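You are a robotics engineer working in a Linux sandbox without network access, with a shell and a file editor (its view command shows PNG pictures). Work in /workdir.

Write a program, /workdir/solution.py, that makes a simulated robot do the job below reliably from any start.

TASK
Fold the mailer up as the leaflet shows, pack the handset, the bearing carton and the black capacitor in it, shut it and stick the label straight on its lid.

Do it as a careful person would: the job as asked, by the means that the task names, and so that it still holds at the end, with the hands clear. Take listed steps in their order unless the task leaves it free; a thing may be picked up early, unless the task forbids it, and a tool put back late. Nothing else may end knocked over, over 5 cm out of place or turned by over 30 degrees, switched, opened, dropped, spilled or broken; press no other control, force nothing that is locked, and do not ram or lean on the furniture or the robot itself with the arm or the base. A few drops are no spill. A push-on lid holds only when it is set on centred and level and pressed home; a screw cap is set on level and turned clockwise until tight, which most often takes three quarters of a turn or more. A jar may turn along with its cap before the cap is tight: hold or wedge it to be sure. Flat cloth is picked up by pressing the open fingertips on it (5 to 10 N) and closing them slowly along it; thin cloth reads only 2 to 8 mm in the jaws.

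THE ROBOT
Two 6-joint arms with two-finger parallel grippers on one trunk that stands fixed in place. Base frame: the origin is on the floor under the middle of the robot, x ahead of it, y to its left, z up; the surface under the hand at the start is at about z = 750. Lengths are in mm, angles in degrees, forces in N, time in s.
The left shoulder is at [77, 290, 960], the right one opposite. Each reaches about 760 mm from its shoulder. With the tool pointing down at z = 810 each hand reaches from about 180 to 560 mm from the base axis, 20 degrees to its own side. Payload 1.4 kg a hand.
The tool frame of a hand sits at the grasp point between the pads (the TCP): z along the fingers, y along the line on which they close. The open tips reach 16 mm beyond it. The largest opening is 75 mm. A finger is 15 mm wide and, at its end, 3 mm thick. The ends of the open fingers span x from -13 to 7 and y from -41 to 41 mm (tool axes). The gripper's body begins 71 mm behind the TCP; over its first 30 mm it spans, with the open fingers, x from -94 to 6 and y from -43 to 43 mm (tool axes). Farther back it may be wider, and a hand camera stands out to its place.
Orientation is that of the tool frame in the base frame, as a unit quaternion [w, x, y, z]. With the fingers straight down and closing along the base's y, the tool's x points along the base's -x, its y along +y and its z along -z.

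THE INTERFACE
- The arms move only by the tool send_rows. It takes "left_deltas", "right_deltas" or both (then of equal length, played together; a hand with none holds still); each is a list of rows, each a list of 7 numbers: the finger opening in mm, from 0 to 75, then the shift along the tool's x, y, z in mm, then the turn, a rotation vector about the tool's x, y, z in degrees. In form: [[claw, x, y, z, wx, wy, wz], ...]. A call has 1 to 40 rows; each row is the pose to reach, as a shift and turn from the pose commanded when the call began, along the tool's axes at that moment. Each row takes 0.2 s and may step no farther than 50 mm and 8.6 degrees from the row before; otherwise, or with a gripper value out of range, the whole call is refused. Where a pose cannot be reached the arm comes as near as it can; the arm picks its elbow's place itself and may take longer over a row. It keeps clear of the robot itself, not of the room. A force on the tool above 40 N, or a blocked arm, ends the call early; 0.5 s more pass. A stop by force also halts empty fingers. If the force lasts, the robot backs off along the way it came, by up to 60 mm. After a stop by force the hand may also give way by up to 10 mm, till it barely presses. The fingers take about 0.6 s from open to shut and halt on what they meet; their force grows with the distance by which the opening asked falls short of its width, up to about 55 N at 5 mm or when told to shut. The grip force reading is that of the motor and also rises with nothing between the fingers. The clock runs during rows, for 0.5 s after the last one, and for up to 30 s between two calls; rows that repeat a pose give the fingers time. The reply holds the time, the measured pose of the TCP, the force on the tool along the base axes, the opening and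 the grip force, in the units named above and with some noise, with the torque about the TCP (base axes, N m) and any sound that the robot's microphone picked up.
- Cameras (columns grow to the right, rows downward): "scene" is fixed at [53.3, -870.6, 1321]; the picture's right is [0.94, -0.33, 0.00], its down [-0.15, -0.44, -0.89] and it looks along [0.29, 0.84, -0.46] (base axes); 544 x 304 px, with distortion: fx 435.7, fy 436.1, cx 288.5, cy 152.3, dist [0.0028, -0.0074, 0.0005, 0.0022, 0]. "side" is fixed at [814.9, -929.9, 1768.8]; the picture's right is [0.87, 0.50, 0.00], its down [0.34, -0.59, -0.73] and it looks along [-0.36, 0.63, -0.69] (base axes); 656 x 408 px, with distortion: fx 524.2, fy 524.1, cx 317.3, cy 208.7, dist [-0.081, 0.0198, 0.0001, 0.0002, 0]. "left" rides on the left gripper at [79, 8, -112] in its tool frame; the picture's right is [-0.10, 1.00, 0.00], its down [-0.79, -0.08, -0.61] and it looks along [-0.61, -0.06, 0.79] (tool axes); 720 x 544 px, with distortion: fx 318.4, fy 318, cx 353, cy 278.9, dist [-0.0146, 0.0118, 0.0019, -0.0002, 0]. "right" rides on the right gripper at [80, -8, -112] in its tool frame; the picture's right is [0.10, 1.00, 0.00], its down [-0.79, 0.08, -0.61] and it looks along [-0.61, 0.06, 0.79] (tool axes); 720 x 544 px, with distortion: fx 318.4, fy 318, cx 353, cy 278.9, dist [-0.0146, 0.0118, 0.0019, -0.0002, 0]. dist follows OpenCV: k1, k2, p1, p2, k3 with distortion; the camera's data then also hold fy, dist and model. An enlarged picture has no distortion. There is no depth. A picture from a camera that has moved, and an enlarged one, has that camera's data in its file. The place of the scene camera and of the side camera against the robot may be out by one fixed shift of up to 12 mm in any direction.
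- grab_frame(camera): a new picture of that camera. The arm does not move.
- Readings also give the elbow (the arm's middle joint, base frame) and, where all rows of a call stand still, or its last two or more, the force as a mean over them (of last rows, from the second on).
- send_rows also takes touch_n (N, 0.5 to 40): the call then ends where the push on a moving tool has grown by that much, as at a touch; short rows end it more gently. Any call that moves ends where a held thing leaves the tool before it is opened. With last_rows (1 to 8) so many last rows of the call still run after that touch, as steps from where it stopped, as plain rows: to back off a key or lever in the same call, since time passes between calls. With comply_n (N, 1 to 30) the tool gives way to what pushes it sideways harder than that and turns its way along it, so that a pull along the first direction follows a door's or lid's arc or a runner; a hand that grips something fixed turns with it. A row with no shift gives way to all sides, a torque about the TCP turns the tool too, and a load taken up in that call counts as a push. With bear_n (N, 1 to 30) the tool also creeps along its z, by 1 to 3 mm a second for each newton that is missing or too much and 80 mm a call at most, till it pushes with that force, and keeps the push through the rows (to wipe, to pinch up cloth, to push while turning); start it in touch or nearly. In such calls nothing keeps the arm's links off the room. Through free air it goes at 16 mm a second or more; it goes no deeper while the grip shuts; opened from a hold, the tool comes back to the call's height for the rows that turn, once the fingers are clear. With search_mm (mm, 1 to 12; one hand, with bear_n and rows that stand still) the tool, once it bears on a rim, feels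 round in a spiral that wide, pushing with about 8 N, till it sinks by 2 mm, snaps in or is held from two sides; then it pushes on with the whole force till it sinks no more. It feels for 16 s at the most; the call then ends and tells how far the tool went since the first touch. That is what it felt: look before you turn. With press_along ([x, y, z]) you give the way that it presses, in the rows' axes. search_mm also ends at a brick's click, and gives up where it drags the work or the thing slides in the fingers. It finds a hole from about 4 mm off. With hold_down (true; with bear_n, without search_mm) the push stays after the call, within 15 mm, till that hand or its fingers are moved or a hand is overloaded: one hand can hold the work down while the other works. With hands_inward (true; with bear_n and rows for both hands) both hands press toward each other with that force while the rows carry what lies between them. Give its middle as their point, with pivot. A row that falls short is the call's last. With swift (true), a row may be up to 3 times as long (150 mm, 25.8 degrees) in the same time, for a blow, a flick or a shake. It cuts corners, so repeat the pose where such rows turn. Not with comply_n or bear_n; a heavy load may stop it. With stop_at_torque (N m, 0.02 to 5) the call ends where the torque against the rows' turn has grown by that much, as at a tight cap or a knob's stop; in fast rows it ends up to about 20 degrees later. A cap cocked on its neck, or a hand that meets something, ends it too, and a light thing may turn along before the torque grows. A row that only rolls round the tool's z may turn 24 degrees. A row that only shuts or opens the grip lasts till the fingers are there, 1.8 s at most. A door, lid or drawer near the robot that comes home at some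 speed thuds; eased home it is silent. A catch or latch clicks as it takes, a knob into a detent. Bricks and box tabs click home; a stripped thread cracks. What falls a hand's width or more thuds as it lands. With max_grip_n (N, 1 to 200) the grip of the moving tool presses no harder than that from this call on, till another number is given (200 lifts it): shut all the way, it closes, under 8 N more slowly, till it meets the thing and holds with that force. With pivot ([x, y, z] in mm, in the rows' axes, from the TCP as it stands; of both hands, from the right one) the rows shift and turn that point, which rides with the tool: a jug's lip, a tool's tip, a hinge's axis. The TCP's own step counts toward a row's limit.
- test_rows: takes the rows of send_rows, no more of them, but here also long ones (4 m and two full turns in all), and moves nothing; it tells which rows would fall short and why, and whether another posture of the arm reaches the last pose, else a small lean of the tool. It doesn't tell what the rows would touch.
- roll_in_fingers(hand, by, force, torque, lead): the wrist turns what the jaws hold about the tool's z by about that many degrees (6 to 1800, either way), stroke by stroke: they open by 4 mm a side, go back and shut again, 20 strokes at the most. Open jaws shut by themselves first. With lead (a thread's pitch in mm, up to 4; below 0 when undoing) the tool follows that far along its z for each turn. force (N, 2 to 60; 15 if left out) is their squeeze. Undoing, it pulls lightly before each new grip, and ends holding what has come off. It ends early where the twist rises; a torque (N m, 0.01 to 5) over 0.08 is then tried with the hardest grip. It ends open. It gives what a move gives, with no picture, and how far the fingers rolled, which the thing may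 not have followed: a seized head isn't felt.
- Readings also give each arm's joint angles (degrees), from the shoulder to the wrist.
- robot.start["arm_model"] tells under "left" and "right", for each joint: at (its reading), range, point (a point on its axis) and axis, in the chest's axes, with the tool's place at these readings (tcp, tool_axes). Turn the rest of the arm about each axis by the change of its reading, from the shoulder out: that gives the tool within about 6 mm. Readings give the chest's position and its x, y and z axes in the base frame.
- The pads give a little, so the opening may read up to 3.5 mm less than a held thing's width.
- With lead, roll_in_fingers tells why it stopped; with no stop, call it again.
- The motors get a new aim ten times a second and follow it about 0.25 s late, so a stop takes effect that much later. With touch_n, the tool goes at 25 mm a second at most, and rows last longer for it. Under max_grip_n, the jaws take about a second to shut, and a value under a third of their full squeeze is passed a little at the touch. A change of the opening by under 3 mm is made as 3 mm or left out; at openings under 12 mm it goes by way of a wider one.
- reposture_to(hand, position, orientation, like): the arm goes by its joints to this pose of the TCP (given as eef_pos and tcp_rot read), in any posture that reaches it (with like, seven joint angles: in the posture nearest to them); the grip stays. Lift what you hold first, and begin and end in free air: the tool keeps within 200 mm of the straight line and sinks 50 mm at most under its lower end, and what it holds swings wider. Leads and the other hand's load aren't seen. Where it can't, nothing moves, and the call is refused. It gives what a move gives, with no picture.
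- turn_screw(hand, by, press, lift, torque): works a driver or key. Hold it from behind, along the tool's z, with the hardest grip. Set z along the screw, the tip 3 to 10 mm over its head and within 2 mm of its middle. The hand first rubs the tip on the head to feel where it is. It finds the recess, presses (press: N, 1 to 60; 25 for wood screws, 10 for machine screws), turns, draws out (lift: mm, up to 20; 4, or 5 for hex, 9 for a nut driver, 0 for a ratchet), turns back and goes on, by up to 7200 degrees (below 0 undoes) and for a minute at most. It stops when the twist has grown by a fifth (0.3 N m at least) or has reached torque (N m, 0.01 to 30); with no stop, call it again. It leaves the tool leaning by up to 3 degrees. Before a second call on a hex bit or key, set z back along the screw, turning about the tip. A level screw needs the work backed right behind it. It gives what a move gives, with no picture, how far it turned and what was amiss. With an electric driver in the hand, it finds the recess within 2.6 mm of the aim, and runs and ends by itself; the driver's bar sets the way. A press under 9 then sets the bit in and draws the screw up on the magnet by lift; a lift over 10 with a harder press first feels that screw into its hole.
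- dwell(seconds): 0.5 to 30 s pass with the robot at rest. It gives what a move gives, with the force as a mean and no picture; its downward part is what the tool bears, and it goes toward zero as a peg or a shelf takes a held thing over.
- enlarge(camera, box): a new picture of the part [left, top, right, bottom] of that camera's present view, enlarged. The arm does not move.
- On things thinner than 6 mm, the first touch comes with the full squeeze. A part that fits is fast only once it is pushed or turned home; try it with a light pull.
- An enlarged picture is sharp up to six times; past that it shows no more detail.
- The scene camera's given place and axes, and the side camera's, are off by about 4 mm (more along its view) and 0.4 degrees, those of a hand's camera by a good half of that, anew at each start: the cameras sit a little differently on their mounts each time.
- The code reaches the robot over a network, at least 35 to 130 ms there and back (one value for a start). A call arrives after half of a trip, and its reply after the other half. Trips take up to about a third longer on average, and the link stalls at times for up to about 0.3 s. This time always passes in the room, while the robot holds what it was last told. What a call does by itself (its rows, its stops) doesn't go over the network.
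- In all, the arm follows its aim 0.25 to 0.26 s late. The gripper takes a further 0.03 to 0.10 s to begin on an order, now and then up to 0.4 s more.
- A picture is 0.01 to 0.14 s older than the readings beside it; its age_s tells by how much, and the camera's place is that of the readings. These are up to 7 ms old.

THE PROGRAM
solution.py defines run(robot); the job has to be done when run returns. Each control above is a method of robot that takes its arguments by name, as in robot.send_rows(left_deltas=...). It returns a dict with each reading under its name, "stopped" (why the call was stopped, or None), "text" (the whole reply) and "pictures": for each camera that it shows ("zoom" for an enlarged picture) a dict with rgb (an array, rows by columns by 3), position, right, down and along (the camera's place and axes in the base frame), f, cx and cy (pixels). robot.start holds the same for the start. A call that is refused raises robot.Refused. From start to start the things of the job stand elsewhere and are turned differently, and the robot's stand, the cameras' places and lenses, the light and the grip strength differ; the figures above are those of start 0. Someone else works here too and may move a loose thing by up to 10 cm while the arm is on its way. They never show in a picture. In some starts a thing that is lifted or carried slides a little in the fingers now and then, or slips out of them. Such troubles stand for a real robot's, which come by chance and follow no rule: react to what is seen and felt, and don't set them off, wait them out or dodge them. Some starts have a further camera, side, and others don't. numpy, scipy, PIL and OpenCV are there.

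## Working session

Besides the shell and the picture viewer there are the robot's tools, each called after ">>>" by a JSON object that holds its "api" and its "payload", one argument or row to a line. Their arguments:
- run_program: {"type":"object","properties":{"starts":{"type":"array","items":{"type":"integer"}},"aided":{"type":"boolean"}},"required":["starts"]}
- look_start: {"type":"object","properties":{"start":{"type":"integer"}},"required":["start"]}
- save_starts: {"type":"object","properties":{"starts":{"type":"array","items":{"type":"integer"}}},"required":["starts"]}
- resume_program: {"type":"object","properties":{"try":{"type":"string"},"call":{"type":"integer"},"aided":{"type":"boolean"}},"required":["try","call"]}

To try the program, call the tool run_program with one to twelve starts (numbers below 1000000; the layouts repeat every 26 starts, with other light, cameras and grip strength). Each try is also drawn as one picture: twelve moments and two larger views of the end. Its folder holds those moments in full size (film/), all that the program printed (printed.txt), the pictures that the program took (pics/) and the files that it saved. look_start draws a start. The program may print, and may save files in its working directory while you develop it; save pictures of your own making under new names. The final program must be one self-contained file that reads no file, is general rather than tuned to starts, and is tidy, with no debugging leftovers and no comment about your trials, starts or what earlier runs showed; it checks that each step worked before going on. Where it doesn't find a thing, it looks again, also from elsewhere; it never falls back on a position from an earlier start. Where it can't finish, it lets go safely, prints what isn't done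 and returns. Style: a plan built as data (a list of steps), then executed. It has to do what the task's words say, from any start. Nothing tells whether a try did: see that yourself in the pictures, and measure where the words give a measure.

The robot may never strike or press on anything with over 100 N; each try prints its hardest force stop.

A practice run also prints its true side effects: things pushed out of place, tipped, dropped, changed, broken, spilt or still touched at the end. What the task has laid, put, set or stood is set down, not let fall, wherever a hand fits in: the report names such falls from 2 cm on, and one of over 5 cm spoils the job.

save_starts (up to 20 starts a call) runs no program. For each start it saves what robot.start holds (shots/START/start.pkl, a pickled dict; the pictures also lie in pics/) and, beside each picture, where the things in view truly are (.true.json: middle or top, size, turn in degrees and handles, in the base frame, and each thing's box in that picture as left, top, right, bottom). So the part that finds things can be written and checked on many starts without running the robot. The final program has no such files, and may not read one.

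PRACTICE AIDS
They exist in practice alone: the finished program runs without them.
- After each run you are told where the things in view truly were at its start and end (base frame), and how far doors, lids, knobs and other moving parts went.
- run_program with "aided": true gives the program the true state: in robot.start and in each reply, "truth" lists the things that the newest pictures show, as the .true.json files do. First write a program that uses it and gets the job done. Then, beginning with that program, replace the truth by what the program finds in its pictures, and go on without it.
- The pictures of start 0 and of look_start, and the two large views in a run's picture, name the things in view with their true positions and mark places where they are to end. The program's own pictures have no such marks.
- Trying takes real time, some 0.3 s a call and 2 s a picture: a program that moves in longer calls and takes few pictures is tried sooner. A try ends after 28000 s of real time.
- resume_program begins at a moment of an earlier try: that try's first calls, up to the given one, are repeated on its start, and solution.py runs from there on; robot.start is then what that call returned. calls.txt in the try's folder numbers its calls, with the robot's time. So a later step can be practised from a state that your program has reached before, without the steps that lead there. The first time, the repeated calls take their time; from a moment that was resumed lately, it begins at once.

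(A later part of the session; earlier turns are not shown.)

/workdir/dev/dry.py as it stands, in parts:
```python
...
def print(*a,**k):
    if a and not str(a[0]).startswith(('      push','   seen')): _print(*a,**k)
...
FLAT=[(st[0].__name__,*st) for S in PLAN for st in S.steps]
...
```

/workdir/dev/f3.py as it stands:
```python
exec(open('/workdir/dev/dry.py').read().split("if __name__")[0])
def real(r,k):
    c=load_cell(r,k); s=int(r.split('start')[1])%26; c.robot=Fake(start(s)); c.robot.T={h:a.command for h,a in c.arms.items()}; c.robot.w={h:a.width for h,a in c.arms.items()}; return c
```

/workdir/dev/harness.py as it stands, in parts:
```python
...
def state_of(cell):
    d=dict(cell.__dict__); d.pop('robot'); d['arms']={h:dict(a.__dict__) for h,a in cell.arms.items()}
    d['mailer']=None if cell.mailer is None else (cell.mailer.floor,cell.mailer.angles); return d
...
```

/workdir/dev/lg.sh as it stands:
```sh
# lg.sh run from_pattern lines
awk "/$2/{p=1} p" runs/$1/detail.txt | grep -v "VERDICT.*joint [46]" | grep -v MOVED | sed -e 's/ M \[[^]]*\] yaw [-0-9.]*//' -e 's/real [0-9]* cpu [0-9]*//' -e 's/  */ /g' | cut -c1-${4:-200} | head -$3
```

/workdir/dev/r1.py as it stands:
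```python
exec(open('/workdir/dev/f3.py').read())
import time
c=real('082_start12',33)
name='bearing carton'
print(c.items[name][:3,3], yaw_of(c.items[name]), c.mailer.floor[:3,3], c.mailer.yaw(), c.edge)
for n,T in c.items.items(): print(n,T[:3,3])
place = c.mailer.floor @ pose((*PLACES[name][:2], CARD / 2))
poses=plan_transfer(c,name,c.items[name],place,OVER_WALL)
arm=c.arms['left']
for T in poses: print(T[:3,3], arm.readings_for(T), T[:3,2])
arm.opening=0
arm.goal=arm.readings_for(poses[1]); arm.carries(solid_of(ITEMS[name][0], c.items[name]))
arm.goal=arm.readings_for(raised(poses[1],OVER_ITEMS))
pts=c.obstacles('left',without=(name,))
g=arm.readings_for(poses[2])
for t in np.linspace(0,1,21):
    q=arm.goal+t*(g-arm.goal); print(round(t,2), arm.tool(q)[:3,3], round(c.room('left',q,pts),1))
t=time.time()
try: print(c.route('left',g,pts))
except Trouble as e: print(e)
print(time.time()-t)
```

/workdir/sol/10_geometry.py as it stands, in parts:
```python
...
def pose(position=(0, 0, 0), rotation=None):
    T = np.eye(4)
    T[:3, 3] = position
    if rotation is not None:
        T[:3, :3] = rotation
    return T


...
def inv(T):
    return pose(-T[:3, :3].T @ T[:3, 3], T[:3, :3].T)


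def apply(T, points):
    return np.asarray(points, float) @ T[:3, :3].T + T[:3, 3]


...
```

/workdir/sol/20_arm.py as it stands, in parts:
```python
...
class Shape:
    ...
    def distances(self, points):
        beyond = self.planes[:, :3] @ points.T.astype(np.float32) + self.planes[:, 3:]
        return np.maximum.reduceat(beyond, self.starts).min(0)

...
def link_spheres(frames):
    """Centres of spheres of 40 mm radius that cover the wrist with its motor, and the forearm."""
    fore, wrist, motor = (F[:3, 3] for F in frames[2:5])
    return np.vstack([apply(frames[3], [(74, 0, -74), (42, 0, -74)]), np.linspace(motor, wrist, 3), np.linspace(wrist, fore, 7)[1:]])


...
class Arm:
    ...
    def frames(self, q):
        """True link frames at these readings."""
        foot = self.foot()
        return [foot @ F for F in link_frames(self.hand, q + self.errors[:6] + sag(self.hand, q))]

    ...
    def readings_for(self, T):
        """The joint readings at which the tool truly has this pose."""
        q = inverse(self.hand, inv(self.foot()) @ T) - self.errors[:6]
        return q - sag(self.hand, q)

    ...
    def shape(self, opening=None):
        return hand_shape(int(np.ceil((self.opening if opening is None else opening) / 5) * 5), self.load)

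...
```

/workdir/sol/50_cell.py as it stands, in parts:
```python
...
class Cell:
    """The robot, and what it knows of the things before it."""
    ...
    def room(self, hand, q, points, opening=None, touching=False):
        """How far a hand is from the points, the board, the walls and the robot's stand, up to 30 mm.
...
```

```bash
cd /workdir; sed -n 80,140p dev/dry.py; cat dev/dryall.sh; nproc; cat >> dev/r1.py <<'EOF'
fr=arm.frames(g); sh=arm.shape()
loc=apply(inv(fr[-1]),pts); d=sh.distances(loc); i=d.argsort()[:3]; print(d[i], pts[i], loc[i])
sp=link_spheres(fr); D=np.linalg.norm(pts[:,None]-sp,axis=2)-40; print(D.min(), pts[D.min(1).argmin()], D.min(0))
print(c.mailer.angles)
for dv in np.vstack([np.eye(3),-np.eye(3)]):
    print(dv,[round(c.room('left',arm.readings_for(pose(dv*k)@poses[2]),pts),1) for k in (10,20,40,80)])
EOF
python3 dev/r1.py | tail -14
```

```text
_bs=back_swing
def back_swing(c,m,a,end,*r):
    import inspect
    try: return _bs(c,m,a,end,*r)
    except Trouble:
        if inspect.stack()[2].function=='first_way': print('    no back swing to',end)
        raise
_print=print
def print(*a,**k):
    if a and not str(a[0]).startswith(('      push','   seen')): _print(*a,**k)
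_grip=Cell.grip
def grip(s,hand,opening,force=200,wait=0.6):
    w=_grip(s,hand,opening,force,wait)
    if force==ITEM_GRIP: return ITEMS[min(s.items,key=lambda n:np.linalg.norm(s.items[n][:3,3]-s.arms[hand].tip()))][0][1]-1
    return max(w,1.5)
Cell.grip=grip
_note=Cell.note
def note(s,r):
    _note(s,r)
    for a in s.arms.values():
        if getattr(a,'goal',None) is not None: a.joints=a.goal
    return r
Cell.note=note
Cell.miss=lambda s,h:np.zeros(3)
def describe(T,M=None):
    z=T[:3,2]; lean=np.degrees(np.arccos(-z[2])); hd=np.degrees(np.arctan2(z[1],z[0])) if lean>1 else 0
    return 'h%.0f l%.0f s%.0f'%(hd,lean,yaw_of(pose(rotation=aim(hd,lean,0).T@T[:3,:3]))*-1)
_choose=Cell.choose; SHOTS=[]
def choose(s,hand,options,place,scenes,opening=0,change=None,penalties=0.,forces=None,steady=2):
    k=dict(change=change,penalties=penalties,forces=forces,steady=steady)
    a=s.arms[hand]; O=np.broadcast_to(opening,len(scenes))
    try: P=_choose(s,hand,options,place,scenes,opening,**k)
    except Trouble:
        if VERBOSE:
            pen=np.broadcast_to(k.get('penalties',0.),(len(scenes),len(options)))
            for j,c in enumerate(scenes):
                Ts=[T for i,o in enumerate(options) if np.isfinite(pen[j,i]) for T in [place(o,j)] if T is not None]
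                R=[(s.room(hand,q,c,O[j],True),joint_margin(q),T) for T in Ts for q in [a.readings_for(T)] if joint_margin(q)>3]; R.sort(key=lambda r:-r[0])
                print('      scene',j,'allowed',len(Ts),'reach',len(R),'room',sum(r[0]>3 for r in R),['%s r%.0f m%.0f'%(describe(r[2]),r[0],r[1]) for r in R[:4]])
        raise
    if VERBOSE:
        print('    ',hand[0],' | '.join('%s r%.0f m%.0f'%(describe(T),s.room(hand,a.readings_for(T),c,o,True),joint_margin(a.readings_for(T))) for T,c,o in zip(P,scenes,O)))
    SHOTS.append([(hand,T,c,o) for T,c,o in zip(P,scenes,O)])
    return P
Cell.choose=choose
def draw(c,hand,T,cloud,opening,eye=(-500,-600,600),centre=None,W=500,f=1100):
    a=c.arms[hand]; centre=c.mailer.floor[:3,3]+(0,0,70) if centre is None else centre; z=-unit(eye); x=unit(np.cross(z,UP)); C=pose(centre+eye,np.array([x,np.cross(z,x),z]).T)
    v=View.__new__(View); v.camera=C; v.focal=np.array([f,f]); v.centre=np.array([W/2,W*.4]); v.lens=np.zeros(5); im=np.full((int(W*.8),W,3),255,np.uint8)
    for P,col in ((SHELF,(200,200,200)),(cloud,(40,110,190)),(spaced((c.edge,-500,762),(c.edge,500,762),4),(0,160,0))):
        for u in v.project(P): cv2.circle(im,(int(u[0]),int(u[1])),1,col,-1)
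    for part in a.shape(opening).parts: cv2.polylines(im,[cv2.convexHull(v.project(apply(T,part)).astype(np.int32))],True,(0,0,0),1)
    cv2.polylines(im,[v.project(np.array([F[:3,3] for F in a.frames(a.readings_for(T))[:5]])).astype(np.int32)],False,(200,0,0),2)
    return im
VERBOSE=False
FLAT=[(st[0].__name__,*st) for S in PLAN for st in S.steps]
def dry(s,k0,k1,prepare=None):
    global RNG; RNG=np.random.default_rng([SEED,s,k0])
    t=time.time(); os.makedirs('/workdir/dev/st',exist_ok=True)
    if k0>3:
        f='/workdir/dev/st/'+str(SEED)+'s%d_%d.pkl'%(s,k0)
        if not os.path.exists(f): print(s,'no state'); return
# dryall.sh seed first last
export OMP_NUM_THREADS=1 SEED=$1
python3 /workdir/dev/dry.py $2 $3 $(seq 0 2 25) > /workdir/dev/dryA.txt 2>&1 &
python3 /workdir/dev/dry.py $2 $3 $(seq 1 2 25) > /workdir/dev/dryB.txt 2>&1
wait; cat /workdir/dev/dryA.txt /workdir/dev/dryB.txt | cut -c1-260
2
2.048978567123413
[5.3 5.3 5.3] [[466.7 -38.2 972.7]
 [466.8 -49.2 972.7]
 [466.9 -60.2 972.6]] [[-103.6   23.7  -60.3]
 [-103.6   12.7  -60.3]
 [-103.6    1.7  -60.3]]
52.278849686994704 [465.1 -99.2 990.1] [ 52.3  57.1  71.7  96.2 124.8 149.6 175.9 205.7 238.2 273.  309.4]
{'front': np.float64(90.07935171796527), 'back': np.float64(87.24853305259631), 'lid': np.float64(9.773453087443905), 'tuck': 0.0, 'left front ear': np.float64(86.4023239486242), 'left back ear': np.float64(88.86025631311563), 'left outer': np.float64(90.66115430511073), 'left top': 90.0, 'left inner': np.float64(84.0093572653957), 'left wing': np.float64(2.281622414865706), 'right front ear': np.float64(88.83782816872585), 'right back ear': np.float64(87.948980792614), 'right outer': np.float64(91.18670404737941), 'right top': 90.0, 'right inner': np.float64(87.69670447374715), 'right wing': 0.0}
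[1. 0. 0.] [np.float32(-0.1), np.float32(-5.1), np.float32(-10.8), np.float32(-15.2)]
[0. 1. 0.] [np.float32(5.3), np.float32(5.2), np.float32(5.1), np.float32(1.9)]
[0. 0. 1.] [np.float32(4.6), np.float32(3.3), np.float32(11.1), np.float32(26.0)]
[-1. -0. -0.] [np.float32(6.4), np.float32(14.1), np.float32(23.5), np.float32(23.3)]
[-0. -1. -0.] [np.float32(5.2), np.float32(5.1), np.float32(2.0), np.float32(2.7)]
[-0. -0. -1.] [np.float32(3.8), np.float32(2.4), np.float32(4.1), np.float32(3.6)]
```

```bash
cd /workdir; sed -n 140,175p dev/dry.py; bash dev/lg.sh 082_start33 "finds no way" 12 220; grep -n "^== " runs/082_start33/detail.txt | sed -n 30,45p
```

```text
        if not os.path.exists(f): print(s,'no state'); return
        c=Cell.__new__(Cell); st,clock=pickle.load(open(f,'rb')); restore(c,st); c.robot=Fake(start(s)); c.robot.clock=clock
        c.robot.T={h:a.command for h,a in c.arms.items()}; c.robot.w={h:a.width for h,a in c.arms.items()}
    else: c=fake_cell(s)
    if prepare: prepare(c)
    for k,(what,action,*args) in list(enumerate(FLAT))[k0:k1+1]:
        if VERBOSE: print('  ',k,what)
        try: action(c,*args)
        except Trouble as e:
            print(s,'FAILED',k,what,e,[f.name for f in traceback.extract_tb(e.__traceback__)][1:],c.mailer.floor[:2,3],round(c.mailer.yaw()),flush=True)
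            for f in glob.glob('/workdir/dev/st/'+str(SEED)+'s%d_*.pkl'%s):
                if int(f[:-4].split('_')[-1])>k: os.remove(f)
            return c
        pickle.dump((state_of(c),c.robot.clock),open('/workdir/dev/st/'+str(SEED)+'s%d_%d.pkl'%(s,k+1),'wb'))
    print(s,'ok t%.0f cpu %.0f refusals %d'%(c.robot.clock,time.time()-t,c.robot.refusals),c.mailer.floor[:3,3],round(c.mailer.yaw()),flush=True); return c
if __name__=='__main__':
    L=[int(a) for a in sys.argv[3:]] or range(26); VERBOSE=len(L)<4
    for s in L: dry(s,int(sys.argv[1]),int(sys.argv[2]))
FAILED Trouble('the left hand finds no way to [369. -48. 881.]') ['put_in:2408', 'look_into_box:2393', 'travel:1152', 'route:1038']
 [904 ] l tip(m) [-10.6 6.8 90.5] miss [ 0.7 -1.5 4. ] F [-0.5 -0.2 -1.4] w 41.6
 [904 ] r tip(m) [-103.2 -371.6 188.6] miss [ 2.8 2. -0.5] F [ 0.6 -0.3 -0.1] w 30.4
 [908 t845 fail] (true [427.8 -28.6 763. ] 0 tilt 0) front 90/90 back 90/89 lid 5/6
Trying to pack the handset: the left hand finds no way to [369. -48. 881.]
 [928 t859 recovered] (true [427.8 -28.6 763. ] 0 tilt 0) front 90/? back 90/? lid 5/6 RW 0/3
== 41 look_at_box (call 928)
 [936 t863 ] (true [427.8 -28.6 763. ] 0 tilt 0) front 89/? back 89/? lid 5/6 RW 2/3
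== 42 hold_lid left left wing (call 936)
 [953 t878 ] (true [426.8 -28.6 764. ] 0 tilt 1) front 89/? back 89/89 lid 7/7 RW 2/3
== 43 fold_flap right tuck (call 953)
 [975 t896 pushed] (true [426.8 -28.6 763. ] 0 tilt 0) front 89/? back 89/89 lid 7/7 tuck 102/106 RW 2/3
129:== 29 hold_box left (call 666)
130:== 30 shift_box left packing_place (call 666)
132:== 31 release_box left (call 680)
134:== 32 park right (call 692)
135:== 33 put_in bearing carton (call 694)
146:== 34 slide_over bearing carton (call 738)
150:== 35 park right (call 753)
151:== 36 put_in black capacitor (call 755)
170:== 37 slide_over black capacitor (call 846)
174:== 38 park right (call 859)
175:== 39 put_in handset (call 861)
190:== 41 look_at_box  (call 928)
192:== 42 hold_lid left left wing (call 936)
194:== 43 fold_flap right tuck (call 953)
199:== 44 fold_flap right right wing (call 984)
204:== 45 release_lid left (call 1015)
```

```bash
cd /workdir; cat sol/70_skills.py sol/84_shut.py
```

```text
# ---------------------------------------------------------------------------- what a hand can do

FINGER_ENDS = corners((-7.6, 5), (-3, 3), (16,))
PINCH_FORCE = 25
PIN_FORCE = 16
SET_SHARE = 0.59      # so much of a fold stays in the card
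SWEEP_LEANS = (15, 30, 45, 57)
CREASE_STIFFNESS = {'front': 5.6, 'back': 5.6, 'lid': 6.0, 'tuck': 2.8, 'wing': 3.0, 'ear': 0.7}    # N mm per degree


def possible(plan, *args):
    """Whether a way to do something can be planned."""
    with suppress(Trouble):
        return bool(plan(*args))


def first_way(plan, options):
    """The plan for the first of these options that has one."""
    for option in options[:-1]:
        with suppress(Trouble):
            return plan(option)
    return plan(options[-1])


def nearer_first(point):
    return sorted(HANDS, key=lambda hand: -SIGN[hand] * (point[1] + 20))


def leaning(cell, leans, step=30):
    """All ways to hold the tool at these leans, square to the mailer."""
    return [aim(cell.mailer.yaw() + heading, lean, spin) for lean in leans for heading in (range(0, 360, step) if lean else (0,))
            for spin in range(0, 360, step)]


def swivel_costs(rotations, most=35):
    rotations = np.array(rotations)
    apart = np.degrees(np.arccos(((np.einsum('aij,bij->ab', rotations, rotations) - 1) / 2).clip(-1, 1)))
    return np.where(apart <= most, 0.2 * apart, np.inf)


def standing(point, rotation, normal=UP):
    """The pose in which the shut fingertips just touch a surface at a point."""
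    T = at(point, rotation)
    return pose(-normal * ((apply(T, FINGER_ENDS) - point) @ normal).min()) @ T


def backed(T, distance):
    return T @ pose((0, 0, -distance))


def raised(T, height):
    return pose(height * UP) @ T


def swept_by(cell, hand, poses, opening=0):
    """Points on a hand in all of these poses."""
    arm = cell.arms[hand]
    return thinned(np.vstack([arm.cloud(arm.readings_for(T), opening) for T in poses]))


def watch(cell, hand, height=30):
    """Stand back to the hand's own side, its camera on the mailer."""
    target = cell.mailer.point('floor', 10, 30 * SIGN[hand], height)
    cell.travel(hand, cell.vantage(hand, target, 310, heading=cell.mailer.yaw() - 60 * SIGN[hand], lean=36 + height / 5))


def come_down(cell, hand, T, force, height=25, most=5):
    """Set the shut fingertips down at a pose and press with a force."""
    cell.approach(hand, raised(T, height), 0)
    cell.glide(hand, [raised(T, 4)])
    cell.settle(hand, 2, 1)
    cell.glide(hand, [T, T], [ZERO, -force * UP], 40, wait=0.2)
    if cell.miss(hand)[2] > most + 0.3 * force:
        raise Trouble(f'the {hand} hand finds nothing to press on')


def lift_off(cell, hand, height=25):
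    T = cell.arms[hand].target()
    cell.glide(hand, [T, raised(T, height)], ZERO, 70)


def pin_pose(cell, hand, points, states=(), leans=(0, 15, 30, 42), toward=UP, without=(), beside=NOTHING):
    """How to press on one of these points, clear of the states to come; the wrist would lie toward a direction."""
    later = thinned(np.vstack([beside] + [cell.obstacles(hand, state, without) for state in (cell.mailer, *states)]))
    options = list(product(points, leaning(cell, leans, 15)))
    place = lambda option, k: raised(standing(*option), 25 * k)
    penalties = np.array([20 * (1 - unit(R @ WRIST) @ unit(toward)) for _, R in options])
    penalties += np.repeat(range(len(points)), len(options) // len(points))
    return cell.choose(hand, options, place, [later, cell.obstacles(hand, without=without)], penalties=penalties)[0]


def pinch_poses(cell, hand, panel, spot, states, headings, bends=None, flips=(1, -1), opening=0, without=(), through=()):
    """How to hold a panel by its faces at a spot in each state; the jaws may turn it to any of the bends.

    With an opening, two poses come first: before and around the panel as it is now.
    through names further panels that lie between the fingers.
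    """
    options = list(product(headings, flips, bends or [cell.mailer.angles[panel]]))
    grips = [pose((*spot, 0), rz(heading) @ [[0, 0, 1], [flip, 0, 0], [0, flip, 0]]) for heading, flip, _ in options]
    first = 2 * (opening > 0)
    states = [states[0]] * first + list(states)
    scenes = [cell.obstacles(hand, state, without + (panel, *through) * (k >= first)) for k, state in enumerate(states)]
    place = lambda i, k: backed(states[k].folded({panel: options[i][2]}).poses[panel] @ grips[i], 45 * (k < first - 1))
    change = [[0.2 * abs(a[2] - b[2]) if a[:2] == b[:2] and abs(a[2] - b[2]) < 21 else np.inf for a in options] for b in options]
    return cell.choose(hand, range(len(options)), place, scenes, [opening] * first + [5] * (len(states) - first),
                       np.array(change), np.array([abs(bend - cell.mailer.angles[panel]) / 20 for _, _, bend in options]))


def squeeze(cell, hand, force=PINCH_FORCE):
    cell.grip(hand, 0, force, 1.2)
    if not cell.pinches(hand):
        raise Trouble(f'the {hand} fingers miss the card')


def pinch(cell, hand, grip, opening=30):
    cell.approach(hand, backed(grip, 45), opening)
    cell.glide(hand, [grip])
    cell.settle(hand, 2, 1)
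    squeeze(cell, hand)


def holding(cell, hand, panel, measured=False):
    """Gives, for a state of the mailer, the pose of the hand that holds this panel."""
    arm = cell.arms[hand]
    grip = inv(cell.mailer.poses[panel]) @ (arm.tool() if measured else arm.target())
    return lambda state: state.poses[panel] @ grip


def let_go(cell, hand, opening=30, distance=45):
    cell.grip(hand, opening)
    cell.glide(hand, [backed(cell.arms[hand].target(), distance)], ZERO, 90)


def push_through(cell, hand, poses, forces, speed=60, most=10):
    """Follow poses against the expected forces; what the fingertips fall short of one adds to the push."""
    extra = 0.0
    for k, (T, force) in enumerate(zip(poses, forces)):
        way, last = unit(force), k == len(poses) - 1
        for _ in range(2 + last):
            cell.glide(hand, [T], force + extra * way, speed)
            extra = np.clip(extra + 0.9 * cell.push_force(hand, way), -np.linalg.norm(force), most)
            if abs(cell.miss(hand) @ way) < (2 if last else 6):
                break
        if np.linalg.norm(cell.miss(hand)) > HELD_UP:
            raise Trouble(f'the {hand} hand is held up by something')


def insist(cell, hand, T, force, speed, **options):
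    """Go on to a pose though what is between the fingers gives way."""
    for _ in range(5):
        with suppress(Slip):
            return cell.glide(hand, [T], force, speed, **options)
    raise Trouble(f'the {hand} hand does not get on')


def sprung_back(angle):
    """Where a crease comes to rest after it was held at an angle."""
    return max(0.0, min(SET_SHARE * angle, angle - 24))


def overfold(angle):
    return angle / SET_SHARE


@lru_cache(maxsize=None)
def finger_cloud():
    """Points along the edges of the shut fingers."""
    edges = [(x, s * thick, 16 - height) for height, width, thick in FINGER for x in (5, 5 - width) for s in (1, -1)]
    return np.vstack([spaced(a, b, 4) for a, b in zip(edges, edges[4:])])


def behind(mailer, panel, spot, rotation):
    """The shut fingers, their tips under a spot, just touching a panel's outer face; the tips' gap; the lever of the touch."""
    frame, (_, point, axis, outline) = mailer.poses[panel], PANELS[panel]
    T = at(mailer.point(panel, *spot), rotation)
    fingers = apply(inv(frame) @ T, finger_cloud())
    fingers = fingers[inside(outline, fingers)]
    depth = fingers[:, 2].max()
    touch = fingers[fingers[:, 2] > depth - 1].mean(0) * (1, 1, 0)
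    return pose(-(depth + CARD / 2) * frame[:3, 2]) @ T, depth, np.linalg.norm(np.cross(touch - point, axis))


def sweep_poses(cell, hand, panel, spot, states, forces, rotations=None, ending=None, beside=NOTHING):
    """How to come in behind a panel and push it through the states, at one spot or at one for each.

    Two poses of approach come first.
    """
    rotations = rotations or leaning(cell, SWEEP_LEANS)
    spots = np.broadcast_to(spot, (len(states), 2))[[0, 0, *range(len(states))]]
    states = [states[0], states[0], *states]
    scenes = [np.vstack([cell.obstacles(hand, state, (panel,) * (k > 1)), beside]) for k, state in enumerate(states)]
    touches = [[behind(state, panel, spot, R) for R in rotations] for state, spot in zip(states[2:], spots[2:])]
    touches = touches[:1] * 2 + touches
    depths, levers = np.array([[touch[1:] for touch in row] for row in touches]).transpose(2, 0, 1)

    def place(i, k):
        T = touches[k][i][0]
        height = lambda T: apply(T, FINGER_ENDS)[:, 2].min() - BOARD_Z
        if k > 1:
            return T if height(T) > 4 else None
        T = pose(-8 * states[k].poses[panel][:3, 2]) @ T
        return backed(raised(T, max(0, 3 - height(T))), 40 * (k == 0))

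    wanted = np.array([[0.85 * lever_of(panel, spot)] for spot in spots])
    penalties = np.where(depths < 32, depths / 2 + (wanted - levers).clip(0, None) ** 2 / 8, np.inf)
    if ending is not None:
        penalties[-1] += swivel_costs([ending, *rotations])[0, 1:]
    return cell.choose(hand, range(len(rotations)), place, scenes, change=swivel_costs(rotations), penalties=penalties,
                       forces=[ZERO, ZERO, *forces], steady=3)


def stages(mailer, crease, end, step=20):
    """The states on the way to a crease's angle."""
    return [mailer.folded({crease: angle}) for angle in spaced(mailer.angles[crease], end, step)]


def crease_moment(crease, angle, rest):
    """The moment in N mm that holds a crease at an angle, if it would rest at another."""
    return CREASE_STIFFNESS[crease.split()[-1]] * (angle - max(rest, sprung_back(angle)))


def lever_of(panel, spot):
    _, point, axis, _ = PANELS[panel]
    return np.linalg.norm(np.cross((*spot, 0) - point, axis))


def push_forces(states, panel, spot):
    """The forces with which a fingertip pushes a panel; it lifts as little as its friction allows."""
    forces = []
    for state in states:
        normal = state.poses[panel][:3, 2]
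        way = unit(normal * (1, 1, 0.4 if normal[2] > 0 else 1))
        moment = crease_moment(panel, state.angles[panel], states[0].angles[panel])
        forces.append(way / (way @ normal) * moment / lever_of(panel, spot))
    return np.array(forces)


def sweep(cell, hand, panel, track, end, rest, **manner):
    """Push a panel over to an angle, hold it there and let it spring back to about its rest.

    On the way the fingertips slide along a track of spots on the panel; they return at its last one.
    """
    states = stages(cell.mailer, panel, end)
    angles = [state.angles[panel] for state in states]
    spots = np.array([np.interp(angles, np.linspace(0, end, len(track)), along) for along in zip(*track)]).T
    forces = push_forces(states, panel, spots[-1])
    poses = sweep_poses(cell, hand, panel, spots, states, forces, **manner)
    cell.travel(hand, poses[0], 0)
    cell.glide(hand, poses[1:3])
    push_through(cell, hand, poses[3:], forces[1:], most=2.5 + np.linalg.norm(forces[-1]))
    cell.mailer = states[-1]
    snap(cell, 'pushed', ()); tipinfo(cell, hand)
    cell.wait(4)
    before = states[0].folded({panel: states[0].angles[panel] - 12})
    back = [pose(state.point(panel, *spots[-1]) - state.point(panel, *there)) @ T
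            for T, state, there in zip(poses[1:], [before, *states], [spots[0], *spots]) if state.angles[panel] > rest - 38][::-1]
    cell.glide(hand, back[1:] + [backed(back[-1], 40)], ZERO, 90)
    cell.mailer = cell.mailer.folded({panel: rest})


def fold_over(cell, hand, panel, track, wanted, least, doubts, height=30, **manner):
    """Fold a panel over, harder each time, till it is seen to stay beyond the least angle; the other hand holds the mailer.

    doubts names other creases that may move.
    """
    for more in (0, 6, 12, None):
        if cell.mailer.angles[panel] > least:
            return
        if 'back' in lineage(panel) and cell.mailer.angles['back'] < UPRIGHT - 8:
            raise Trouble('the back wall has sunk')
        if more is not None:
            sweep(cell, hand, panel, track, overfold(wanted) + more, wanted, **manner)
            watch(cell, hand, height)
            cell.look(HANDS, doubts | {panel: 14}, HELD_DOWN)
            report(cell, 'swept')
    raise Trouble(f'the {panel} does not stay folded')
# ---------------------------------------------------------------------------- shutting the lid

LID_PARTS = {'back': 2, 'lid': 4, 'tuck': 4, 'left wing': 4, 'right wing': 4}
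FLAPS = {'tuck': ([(273, -38)], 60, 48), 'left wing': ([(180, 118)], 92, 85), 'right wing': ([(180, -118)], 92, 85)}
FLAP_LEANS = (30, 45, 57, 70, 82)


def look_at_box(cell):
    for hand in HANDS:
        watch(cell, hand)
    cell.look(HANDS, {'front': 2} | LID_PARTS, (12, 12, 0.3, 0.2, 0.2, 6))


def hold_lid(cell, hand, panel):
    """Steady the upright lid, through its flat wing or by its folded tuck, and press the box onto the board."""
    s, opening = SIGN[hand], 36 if panel == 'tuck' else 58
    if panel == 'tuck':
        bends = cell.mailer.angles['tuck'] - np.array([0, 8, 16])
        grip = pinch_poses(cell, hand, 'tuck', (253, 15 * s), [cell.mailer], 180 + s * np.arange(0, 51, 10), list(bends),
                           opening=opening)[1]
    else:
        bends = [95 - cell.mailer.angles['back']]
        grip = pinch_poses(cell, hand, 'lid', (180, 74 * s), [cell.mailer], -s * np.arange(90, 141, 10), bends, opening=opening,
                           through=(panel,))[1]
        cell.mailer = cell.mailer.folded({'lid': bends[0]})
    pinch(cell, hand, grip, opening)
    cell.grip(hand, 0, 45)
    cell.glide(hand, [grip], -9 * UP)
    cell.look(HANDS, LID_PARTS, (3, 3, 1, 1, 1, 2))


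def fold_flap(cell, hand, flap):
    """Fold a flap of the lid over till it stays where it will go into the box."""
    fold_over(cell, hand, flap, *FLAPS[flap], LID_PARTS, 110, rotations=leaning(cell, FLAP_LEANS))


def release_lid(cell, hand):
    cell.glide(hand, [cell.arms[hand].target()], ZERO)
    let_go(cell, hand, 30, 85)
    watch(cell, hand, 110)
    cell.look(HANDS, LID_PARTS)


LID_MOMENT = 150                        # N mm
LID_SPOT, TUCK_SPOT = 180, 272          # near its hinge, the push on the lid also presses the box onto the board
AJAR, DIPPED, SHUT = 54, 68, 91         # the lid before and after the tuck's edge passes the front wall, and home
TUCKED = 114


def tuck_poses(cell, hand, box):
    """How to push the tuck in under the lid that stands ajar; the last state is that after the lid has dipped."""
    states = stages(box, 'tuck', TUCKED, 15)
    states.append(states[-1].folded({'lid': DIPPED}))
    spots = [(TUCK_SPOT - 14 * (state is states[-1]), 10 * SIGN[hand]) for state in states]
    forces = push_forces(states, 'tuck', spots[0])
    return sweep_poses(cell, hand, 'tuck', spots, states, forces, leaning(cell, (30, 45, 57))), forces, states


def plan_shutting(cell):
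    """Which hand presses the lid down and how; the other one first keeps the box from sliding along, then tucks."""
    box = cell.mailer
    ajar = box.folded({'lid': max(AJAR, box.angles['lid'] + 2)})
    states = stages(box, 'lid', ajar.angles['lid'], 15) + [ajar.folded({'lid': lid, 'tuck': 100}) for lid in (DIPPED, SHUT)]
    places = [np.interp(state.angles['lid'], (0, AJAR), (210, LID_SPOT)) for state in states]
    forces = [state.poses['lid'][:3, 2] * LID_MOMENT / (x - 118) for state, x in zip(states, places)]
    for hand in nearer_first(box.floor[:3, 3]):
        other, s = OTHER[hand], SIGN[hand]
        with suppress(Trouble):
            tucking = swept_by(cell, other, tuck_poses(cell, other, ajar)[0])
            poses = sweep_poses(cell, hand, 'lid', [(x, 10 * s) for x in places], states, forces, beside=tucking)[:-2]
            stop = sweep_poses(cell, other, 'front', (-102, -18 * s), [ajar], [ZERO], leaning(cell, (45, 57, 70)),
                               beside=swept_by(cell, hand, poses))
            return hand, poses, forces[:-2], stop, ajar
    raise Trouble('the hands have no room to shut the lid')


def look_at_lid(cell):
    cell.look(HANDS, {'lid': 6, 'tuck': 8, 'front': 2, 'back': 1}, (6, 6, 0.5, 1, 1, 3))


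def turn_on(cell, hand, panel, angle, force):
    """Turn a panel further with the fingertips that rest on it."""
    box, arm = cell.mailer, cell.arms[hand]
    spot = apply(inv(box.poses[panel]), arm.tip())
    states = stages(box, panel, angle, 12)[1:]
    poses = [pose(state.point(panel, *spot) - arm.tip()) @ arm.tool() for state in states]
    push_through(cell, hand, poses, [force * state.poses[panel][:3, 2] for state in states], 40, 4)
    cell.mailer = states[-1]


def bring_to(cell, hand, panel, angle, force, within=3):
    """Turn a panel of the lid on till it is seen at an angle."""
    for _ in range(3):
        if abs(cell.mailer.angles[panel] - angle) < within:
            return
        turn_on(cell, hand, panel, angle, force)
        look_at_lid(cell)
    if abs(cell.mailer.angles[panel] - angle) > 1.6 * within:
        raise Trouble(f'the {panel} does not follow the {hand} hand')


def lower_lid(cell):
    """Press the lid down till it stands ajar; gives the hand that holds it there."""
    hand, poses, forces, stop, ajar = plan_shutting(cell)
    other = OTHER[hand]
    cell.approach(other, stop[0], 0)
    cell.glide(other, stop[1:])
    cell.settle(other)
    cell.travel(hand, poses[0], 0)
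    cell.glide(hand, poses[1:3])
    cell.glide(other, stop[-1:], 1.5 * ajar.floor[:3, 0])
    push_through(cell, hand, poses[3:], forces[1:], 40, 4)
    cell.mailer = ajar
    cell.glide(other, stop[1::-1], ZERO)
    watch(cell, other, 70)
    look_at_lid(cell)
    bring_to(cell, hand, 'lid', AJAR, 2)
    return hand


def shut_lid(cell):
    """Lower the lid with one hand, steer its tuck in behind the front wall with the other, and push it home."""
    if cell.mailer.angles['lid'] > DIPPED - 4:
        return
    hand = lower_lid(cell)
    other = OTHER[hand]
    poses, forces, states = tuck_poses(cell, other, cell.mailer)
    cell.travel(other, poses[0], 0)
    cell.glide(other, poses[1:3])
    push_through(cell, other, poses[3:-1], forces[1:-1], 40, 4)
    cell.mailer = states[-2]
    look_at_lid(cell)
    bring_to(cell, other, 'tuck', TUCKED, 2.5)
    bring_to(cell, hand, 'lid', DIPPED, 4)
    cell.glide(other, [backed(pose(-8 * cell.mailer.floor[:3, 0]) @ cell.arms[other].target(), 40)], ZERO)
    watch(cell, other, 70)
    push_home(cell, hand)


def push_home(cell, hand):
    turn_on(cell, hand, 'lid', SHUT, 3)
    cell.mailer = cell.mailer.folded({'tuck': 89})
    cell.glide(hand, [cell.arms[hand].target()], -6 * UP, wait=4)
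    lift_off(cell, hand, 50)
    watch(cell, hand)
    cell.look(HANDS, {'lid': 8}, (8, 8, 0.5, 0.5, 0.5, 4))


def press_lid(cell):
    """Push the lid home again if it has risen."""
    box = cell.mailer
    if DIPPED - 4 < box.angles['lid'] < SHUT - 3:
        hand = nearer_first(box.floor[:3, 3])[0]
        come_down(cell, hand, pin_pose(cell, hand, [box.point('lid', 205, 0, -CARD / 2)], without=('lid',)), 1, most=25)
        push_home(cell, hand)
```

```bash
cd /workdir; ls runs/*/ck32.pkl | wc -l; ls -d runs/0[78]*/ck32.pkl | tr '\n' ' '; cat > dev/r2.py <<'EOF'
# collect hard routes
exec(open('/workdir/dev/f3.py').read())
import copy as cp
_route=Cell.route; HARD=[]
_room=Cell.room; CNT=[0]
def room(s,*a,**k): CNT[0]+=1; return _room(s,*a,**k)
Cell.room=room
def route(s,hand,goal,points,wanted=12,tries=500):
    n=CNT[0]; st=cp.deepcopy({k:v for k,v in state_of(s).items() if k!='fixed'}); ok=True
    try: return _route(s,hand,goal,points,wanted,tries)
    except Trouble: ok=False; raise
    finally:
        if CNT[0]-n>350 and tries>100: HARD.append((st,hand,goal,points,wanted,CNT[0]-n,ok,TAG)); print('  hard',TAG,hand,CNT[0]-n,ok,flush=True)
Cell.route=route
part=int(sys.argv[1])
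for f in sorted(glob.glob('/workdir/runs/0[78]*/ck32.pkl'))[part::2]:
    r=f.split('/')[-2]
    try: c=real(r,32)
    except Exception as e: print(r,repr(e)); continue
    for k,(what,action,*args) in list(enumerate(FLAT))[32:42]:
        TAG=(r,k)
        try: action(c,*args)
        except Trouble as e: print(r,'FAILED',k,what,e,flush=True); break
pickle.dump(HARD,open('/workdir/dev/hard%d.pkl'%part,'wb'))
EOF
export OMP_NUM_THREADS=1; (timeout 560 python3 dev/r2.py 0 > dev/o0.txt 2>&1 &  timeout 560 python3 dev/r2.py 1 > dev/o1.txt 2>&1; wait); cat dev/o0.txt dev/o1.txt | cut -c1-200
```

```text
24
runs/077_start17/ck32.pkl runs/081_start0/ck32.pkl runs/081_start1/ck32.pkl runs/081_start11/ck32.pkl runs/081_start12/ck32.pkl runs/081_start13/ck32.pkl runs/081_start21/ck32.pkl runs/081_start5/ck32.pkl runs/081_start9/ck32.pkl runs/082_start10/ck32.pkl runs/082_start11/ck32.pkl runs/082_start12/ck32.pkl runs/082_start19/ck32.pkl runs/082_start21/ck32.pkl runs/082_start22/ck32.pkl runs/082_start28/ck32.pkl runs/082_start29/ck32.pkl runs/082_start32/ck32.pkl runs/082_start33/ck32.pkl runs/082_start49/ck32.pkl runs/082_start50/ck32.pkl   hard ('081_start1', 33) left 359 True
  hard ('081_start21', 39) left 367 True
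  hard ('081_start9', 39) left 448 True
  hard ('082_start11', 33) left 410 True
  hard ('082_start11', 39) left 1481 True
  hard ('082_start22', 36) left 513 True
    aside black capacitor False [227.9 321.1] [455. 295.] 90
  hard ('082_start29', 39) left 912 True
    aside black capacitor False [222.2 289.5] [410. 295.] 90
  hard ('082_start33', 39) left 2950 False
082_start33 FAILED 39 put_in the left hand finds no way to [369. -48. 881.]
  hard ('082_start50', 36) left 358 True
  hard ('082_start50', 39) left 410 True
  hard ('082_start50', 39) left 404 True
    aside handset False [271.5 289.9] [410. 280.] 90
  hard ('081_start11', 33) left 379 True
  hard ('081_start11', 39) left 1164 True
  hard ('081_start5', 33) left 422 True
  hard ('081_start5', 39) left 417 True
  hard ('082_start12', 33) left 2441 False
082_start12 FAILED 33 put_in the left hand finds no way to [407. -62. 869.]
  hard ('082_start28', 36) left 482 True
  hard ('082_start28', 39) left 452 True
    aside bearing carton False [256. 361.] [410. 295.] 90
  hard ('082_start32', 39) left 439 True
  hard ('082_start49', 36) left 533 True
```

```bash
cd /workdir; bash dev/lg.sh 082_start19 "== 30 " 50 230
```

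```text
== 30 shift_box left packing_place (call 688)
== 31 release_box left (call 688)
 [700 t610 ] (true [425.6 -32.1 763. ] -0 tilt 0) front 90/? back 89/? lid 9/8 LFE 89/90 LBE 89/? LO 90/? LT 90/88 LI 85/? RFE 89/90 RBE 89/? RO 92/90 RT 90/88 RI 82/92
== 32 park right (call 700)
== 33 put_in bearing carton (call 702)
 [723 t627 gripped] (true [425.6 -32.1 763. ] -0 tilt 0) front 90/90 back 89/89 lid 9/8 LFE 89/90 LBE 89/90 LO 90/90 LT 90/88 LI 85/92 RFE 89/? RBE 89/? RO 92/? RT 90/? RI 82/?
 [723 ] l tip(m) [-114.2 184.6 7. ] miss [0.3 0.4 0.5] F [0.5 0.4 1.1] w 43.7
 [739 t639 set down] (true [425.6 -32.1 763. ] -0 tilt 0) front 90/90 back 89/89 lid 9/? LFE 89/90 LBE 89/? LO 90/90 LT 90/? LI 85/92 RFE 89/90 RBE 89/90 RO 92/90 RT 90/88 RI 82/92
 [739 ] l tip(m) [ -2.5 -16.6 11.9] miss [-2.6 2.6 -5. ] F [0.1 0.6 1.7] w 43.7
 seen [ -3. -15.5 0.8]
 [746 t647 ] (true [425.6 -32.1 763. ] -0 tilt 0) front 90/90 back 89/? lid 9/8 LFE 89/90 LBE 89/? LO 90/? LT 90/88 LI 85/? RFE 89/90 RBE 89/? RO 92/90 RT 90/88 RI 82/92
== 34 slide_over bearing carton (call 746)
 seen [ 2.6 -58.7 0.8]
 [757 t663 ] (true [425.6 -32.1 763. ] -0 tilt 0) front 90/90 back 89/? lid 9/8 LFE 89/90 LBE 89/? LO 90/? LT 90/88 LI 85/? RFE 89/90 RBE 89/? RO 92/90 RT 90/88 RI 82/92
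Trying to pack the bearing carton: the result is not as it should be
 [773 t671 recovered] (true [425.6 -32.1 763. ] -0 tilt 0) front 90/? back 89/? lid 9/8 LFE 89/90 LBE 89/? LO 90/? LT 90/88 LI 85/? RFE 89/90 RBE 89/? RO 92/90 RT 90/88 RI 82/92
== 32 park right (call 773)
== 33 put_in bearing carton (call 775)
FAILED Trouble('the left hand has no room for its work') ['put_in:2407', 'transfer:2311', 'home_in:2295', 'plan_transfer:2270', 'choose:1003']
 [783 ] l tip(m) [-61.3 -40.8 201.1] miss [ 0.8 -0.3 3.9] F [ 4.3 -4.5 1.8] w 69.5
 [783 ] r tip(m) [-100.2 -365.7 186.2] miss [ 0.1 -0.9 0.5] F [ 1.5 -0.4 1.2] w 30.2
 [787 t682 fail] (true [425.6 -32.1 763. ] -0 tilt 0) front 90/90 back 89/? lid 9/8 LFE 89/? LBE 89/? LO 90/? LT 90/88 LI 85/? RFE 89/90 RBE 89/? RO 92/90 RT 90/88 RI 82/92
Trying to pack the bearing carton: the left hand has no room for its work
 [803 t689 recovered] (true [425.6 -32.1 763. ] -0 tilt 0) front 90/? back 89/? lid 9/? LFE 89/90 LBE 89/? LO 90/90 LT 90/88 LI 85/92 RFE 89/? RBE 89/? RO 92/90 RT 90/88 RI 82/92
== 32 park right (call 803)
== 33 put_in bearing carton (call 805)
== 34 slide_over bearing carton (call 805)
 seen [ -0.3 -43.9 0.8]
 [816 t706 ] (true [425.6 -32.1 763. ] -0 tilt 0) front 90/90 back 89/? lid 9/8 LFE 89/90 LBE 89/? LO 90/? LT 90/88 LI 85/? RFE 89/90 RBE 89/? RO 92/90 RT 90/88 RI 82/92
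== 35 park right (call 816)
== 36 put_in black capacitor (call 818)
 [837 t723 gripped] (true [425.6 -32.1 763. ] -0 tilt 0) front 90/90 back 89/89 lid 9/? LFE 89/90 LBE 89/90 LO 90/90 LT 90/88 LI 85/92 RFE 89/? RBE 89/? RO 92/? RT 90/? RI 82/?
 [837 ] l tip(m) [ 18.9 319.7 7.2] miss [0. 0.3 0.9] F [-0.1 1.1 1.8] w 29.6
 [851 t734 set down] (true [425.6 -32.1 763. ] -0 tilt 0) front 90/90 back 89/89 lid 9/? LFE 89/90 LBE 89/90 LO 90/90 LT 90/88 LI 85/92 RFE 89/90 RBE 89/? RO 92/90 RT 90/? RI 82/92
 [851 ] l tip(m) [-3.7 17. 7.2] miss [-0.4 0.1 -0.3] F [ 0.2 -1.1 0.3] w 29.6
 seen [-3. 16.7 0.8]
 [858 t743 ] (true [425.6 -32.1 763. ] -0 tilt 0) front 90/90 back 89/? lid 9/8 LFE 89/90 LBE 89/? LO 90/? LT 90/88 LI 85/? RFE 89/90 RBE 89/? RO 92/90 RT 90/88 RI 82/92
== 37 slide_over black capacitor (call 858)
 seen [-0.2 48.1 0.8]
 [871 t760 ] (true [425.6 -32.1 763. ] -0 tilt 0) front 90/90 back 89/? lid 9/8 LFE 89/90 LBE 89/? LO 90/? LT 90/88 LI 85/? RFE 89/90 RBE 89/? RO 92/90 RT 90/88 RI 82/92
== 38 park right (call 871)
== 39 put_in handset (call 873)
 [890 t775 gripped] (true [425.6 -32.1 763. ] -0 tilt 0) front 90/90 back 89/? lid 9/? LFE 89/90 LBE 89/90 LO 90/90 LT 90/88 LI 85/92 RFE 89/? RBE 89/? RO 92/? RT 90/88 RI 82/?
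 [890 ] l tip(m) [-71.5 323.2 5.9] miss [ 2.1 -0.2 1.3] F [-0.5 0.8 1.7] w 35.7
 [906 t787 set down] (true [425.6 -32.1 763. ] -0 tilt 0) front 90/90 back 89/89 lid 9/?
 [906 ] l tip(m) [-8. 2.6 9.2] miss [-1.9 2.5 -2.7] F [0.5 0.1 0.4] w 35.7
 seen [2. 2.2 0.8]
 [913 t796 ] (true [425.6 -32.1 763. ] -0 tilt 0) front 90/90 back 89/? lid 9/8
== 40 slide_over handset (call 913)
== 41 look_at_box (call 913)
```

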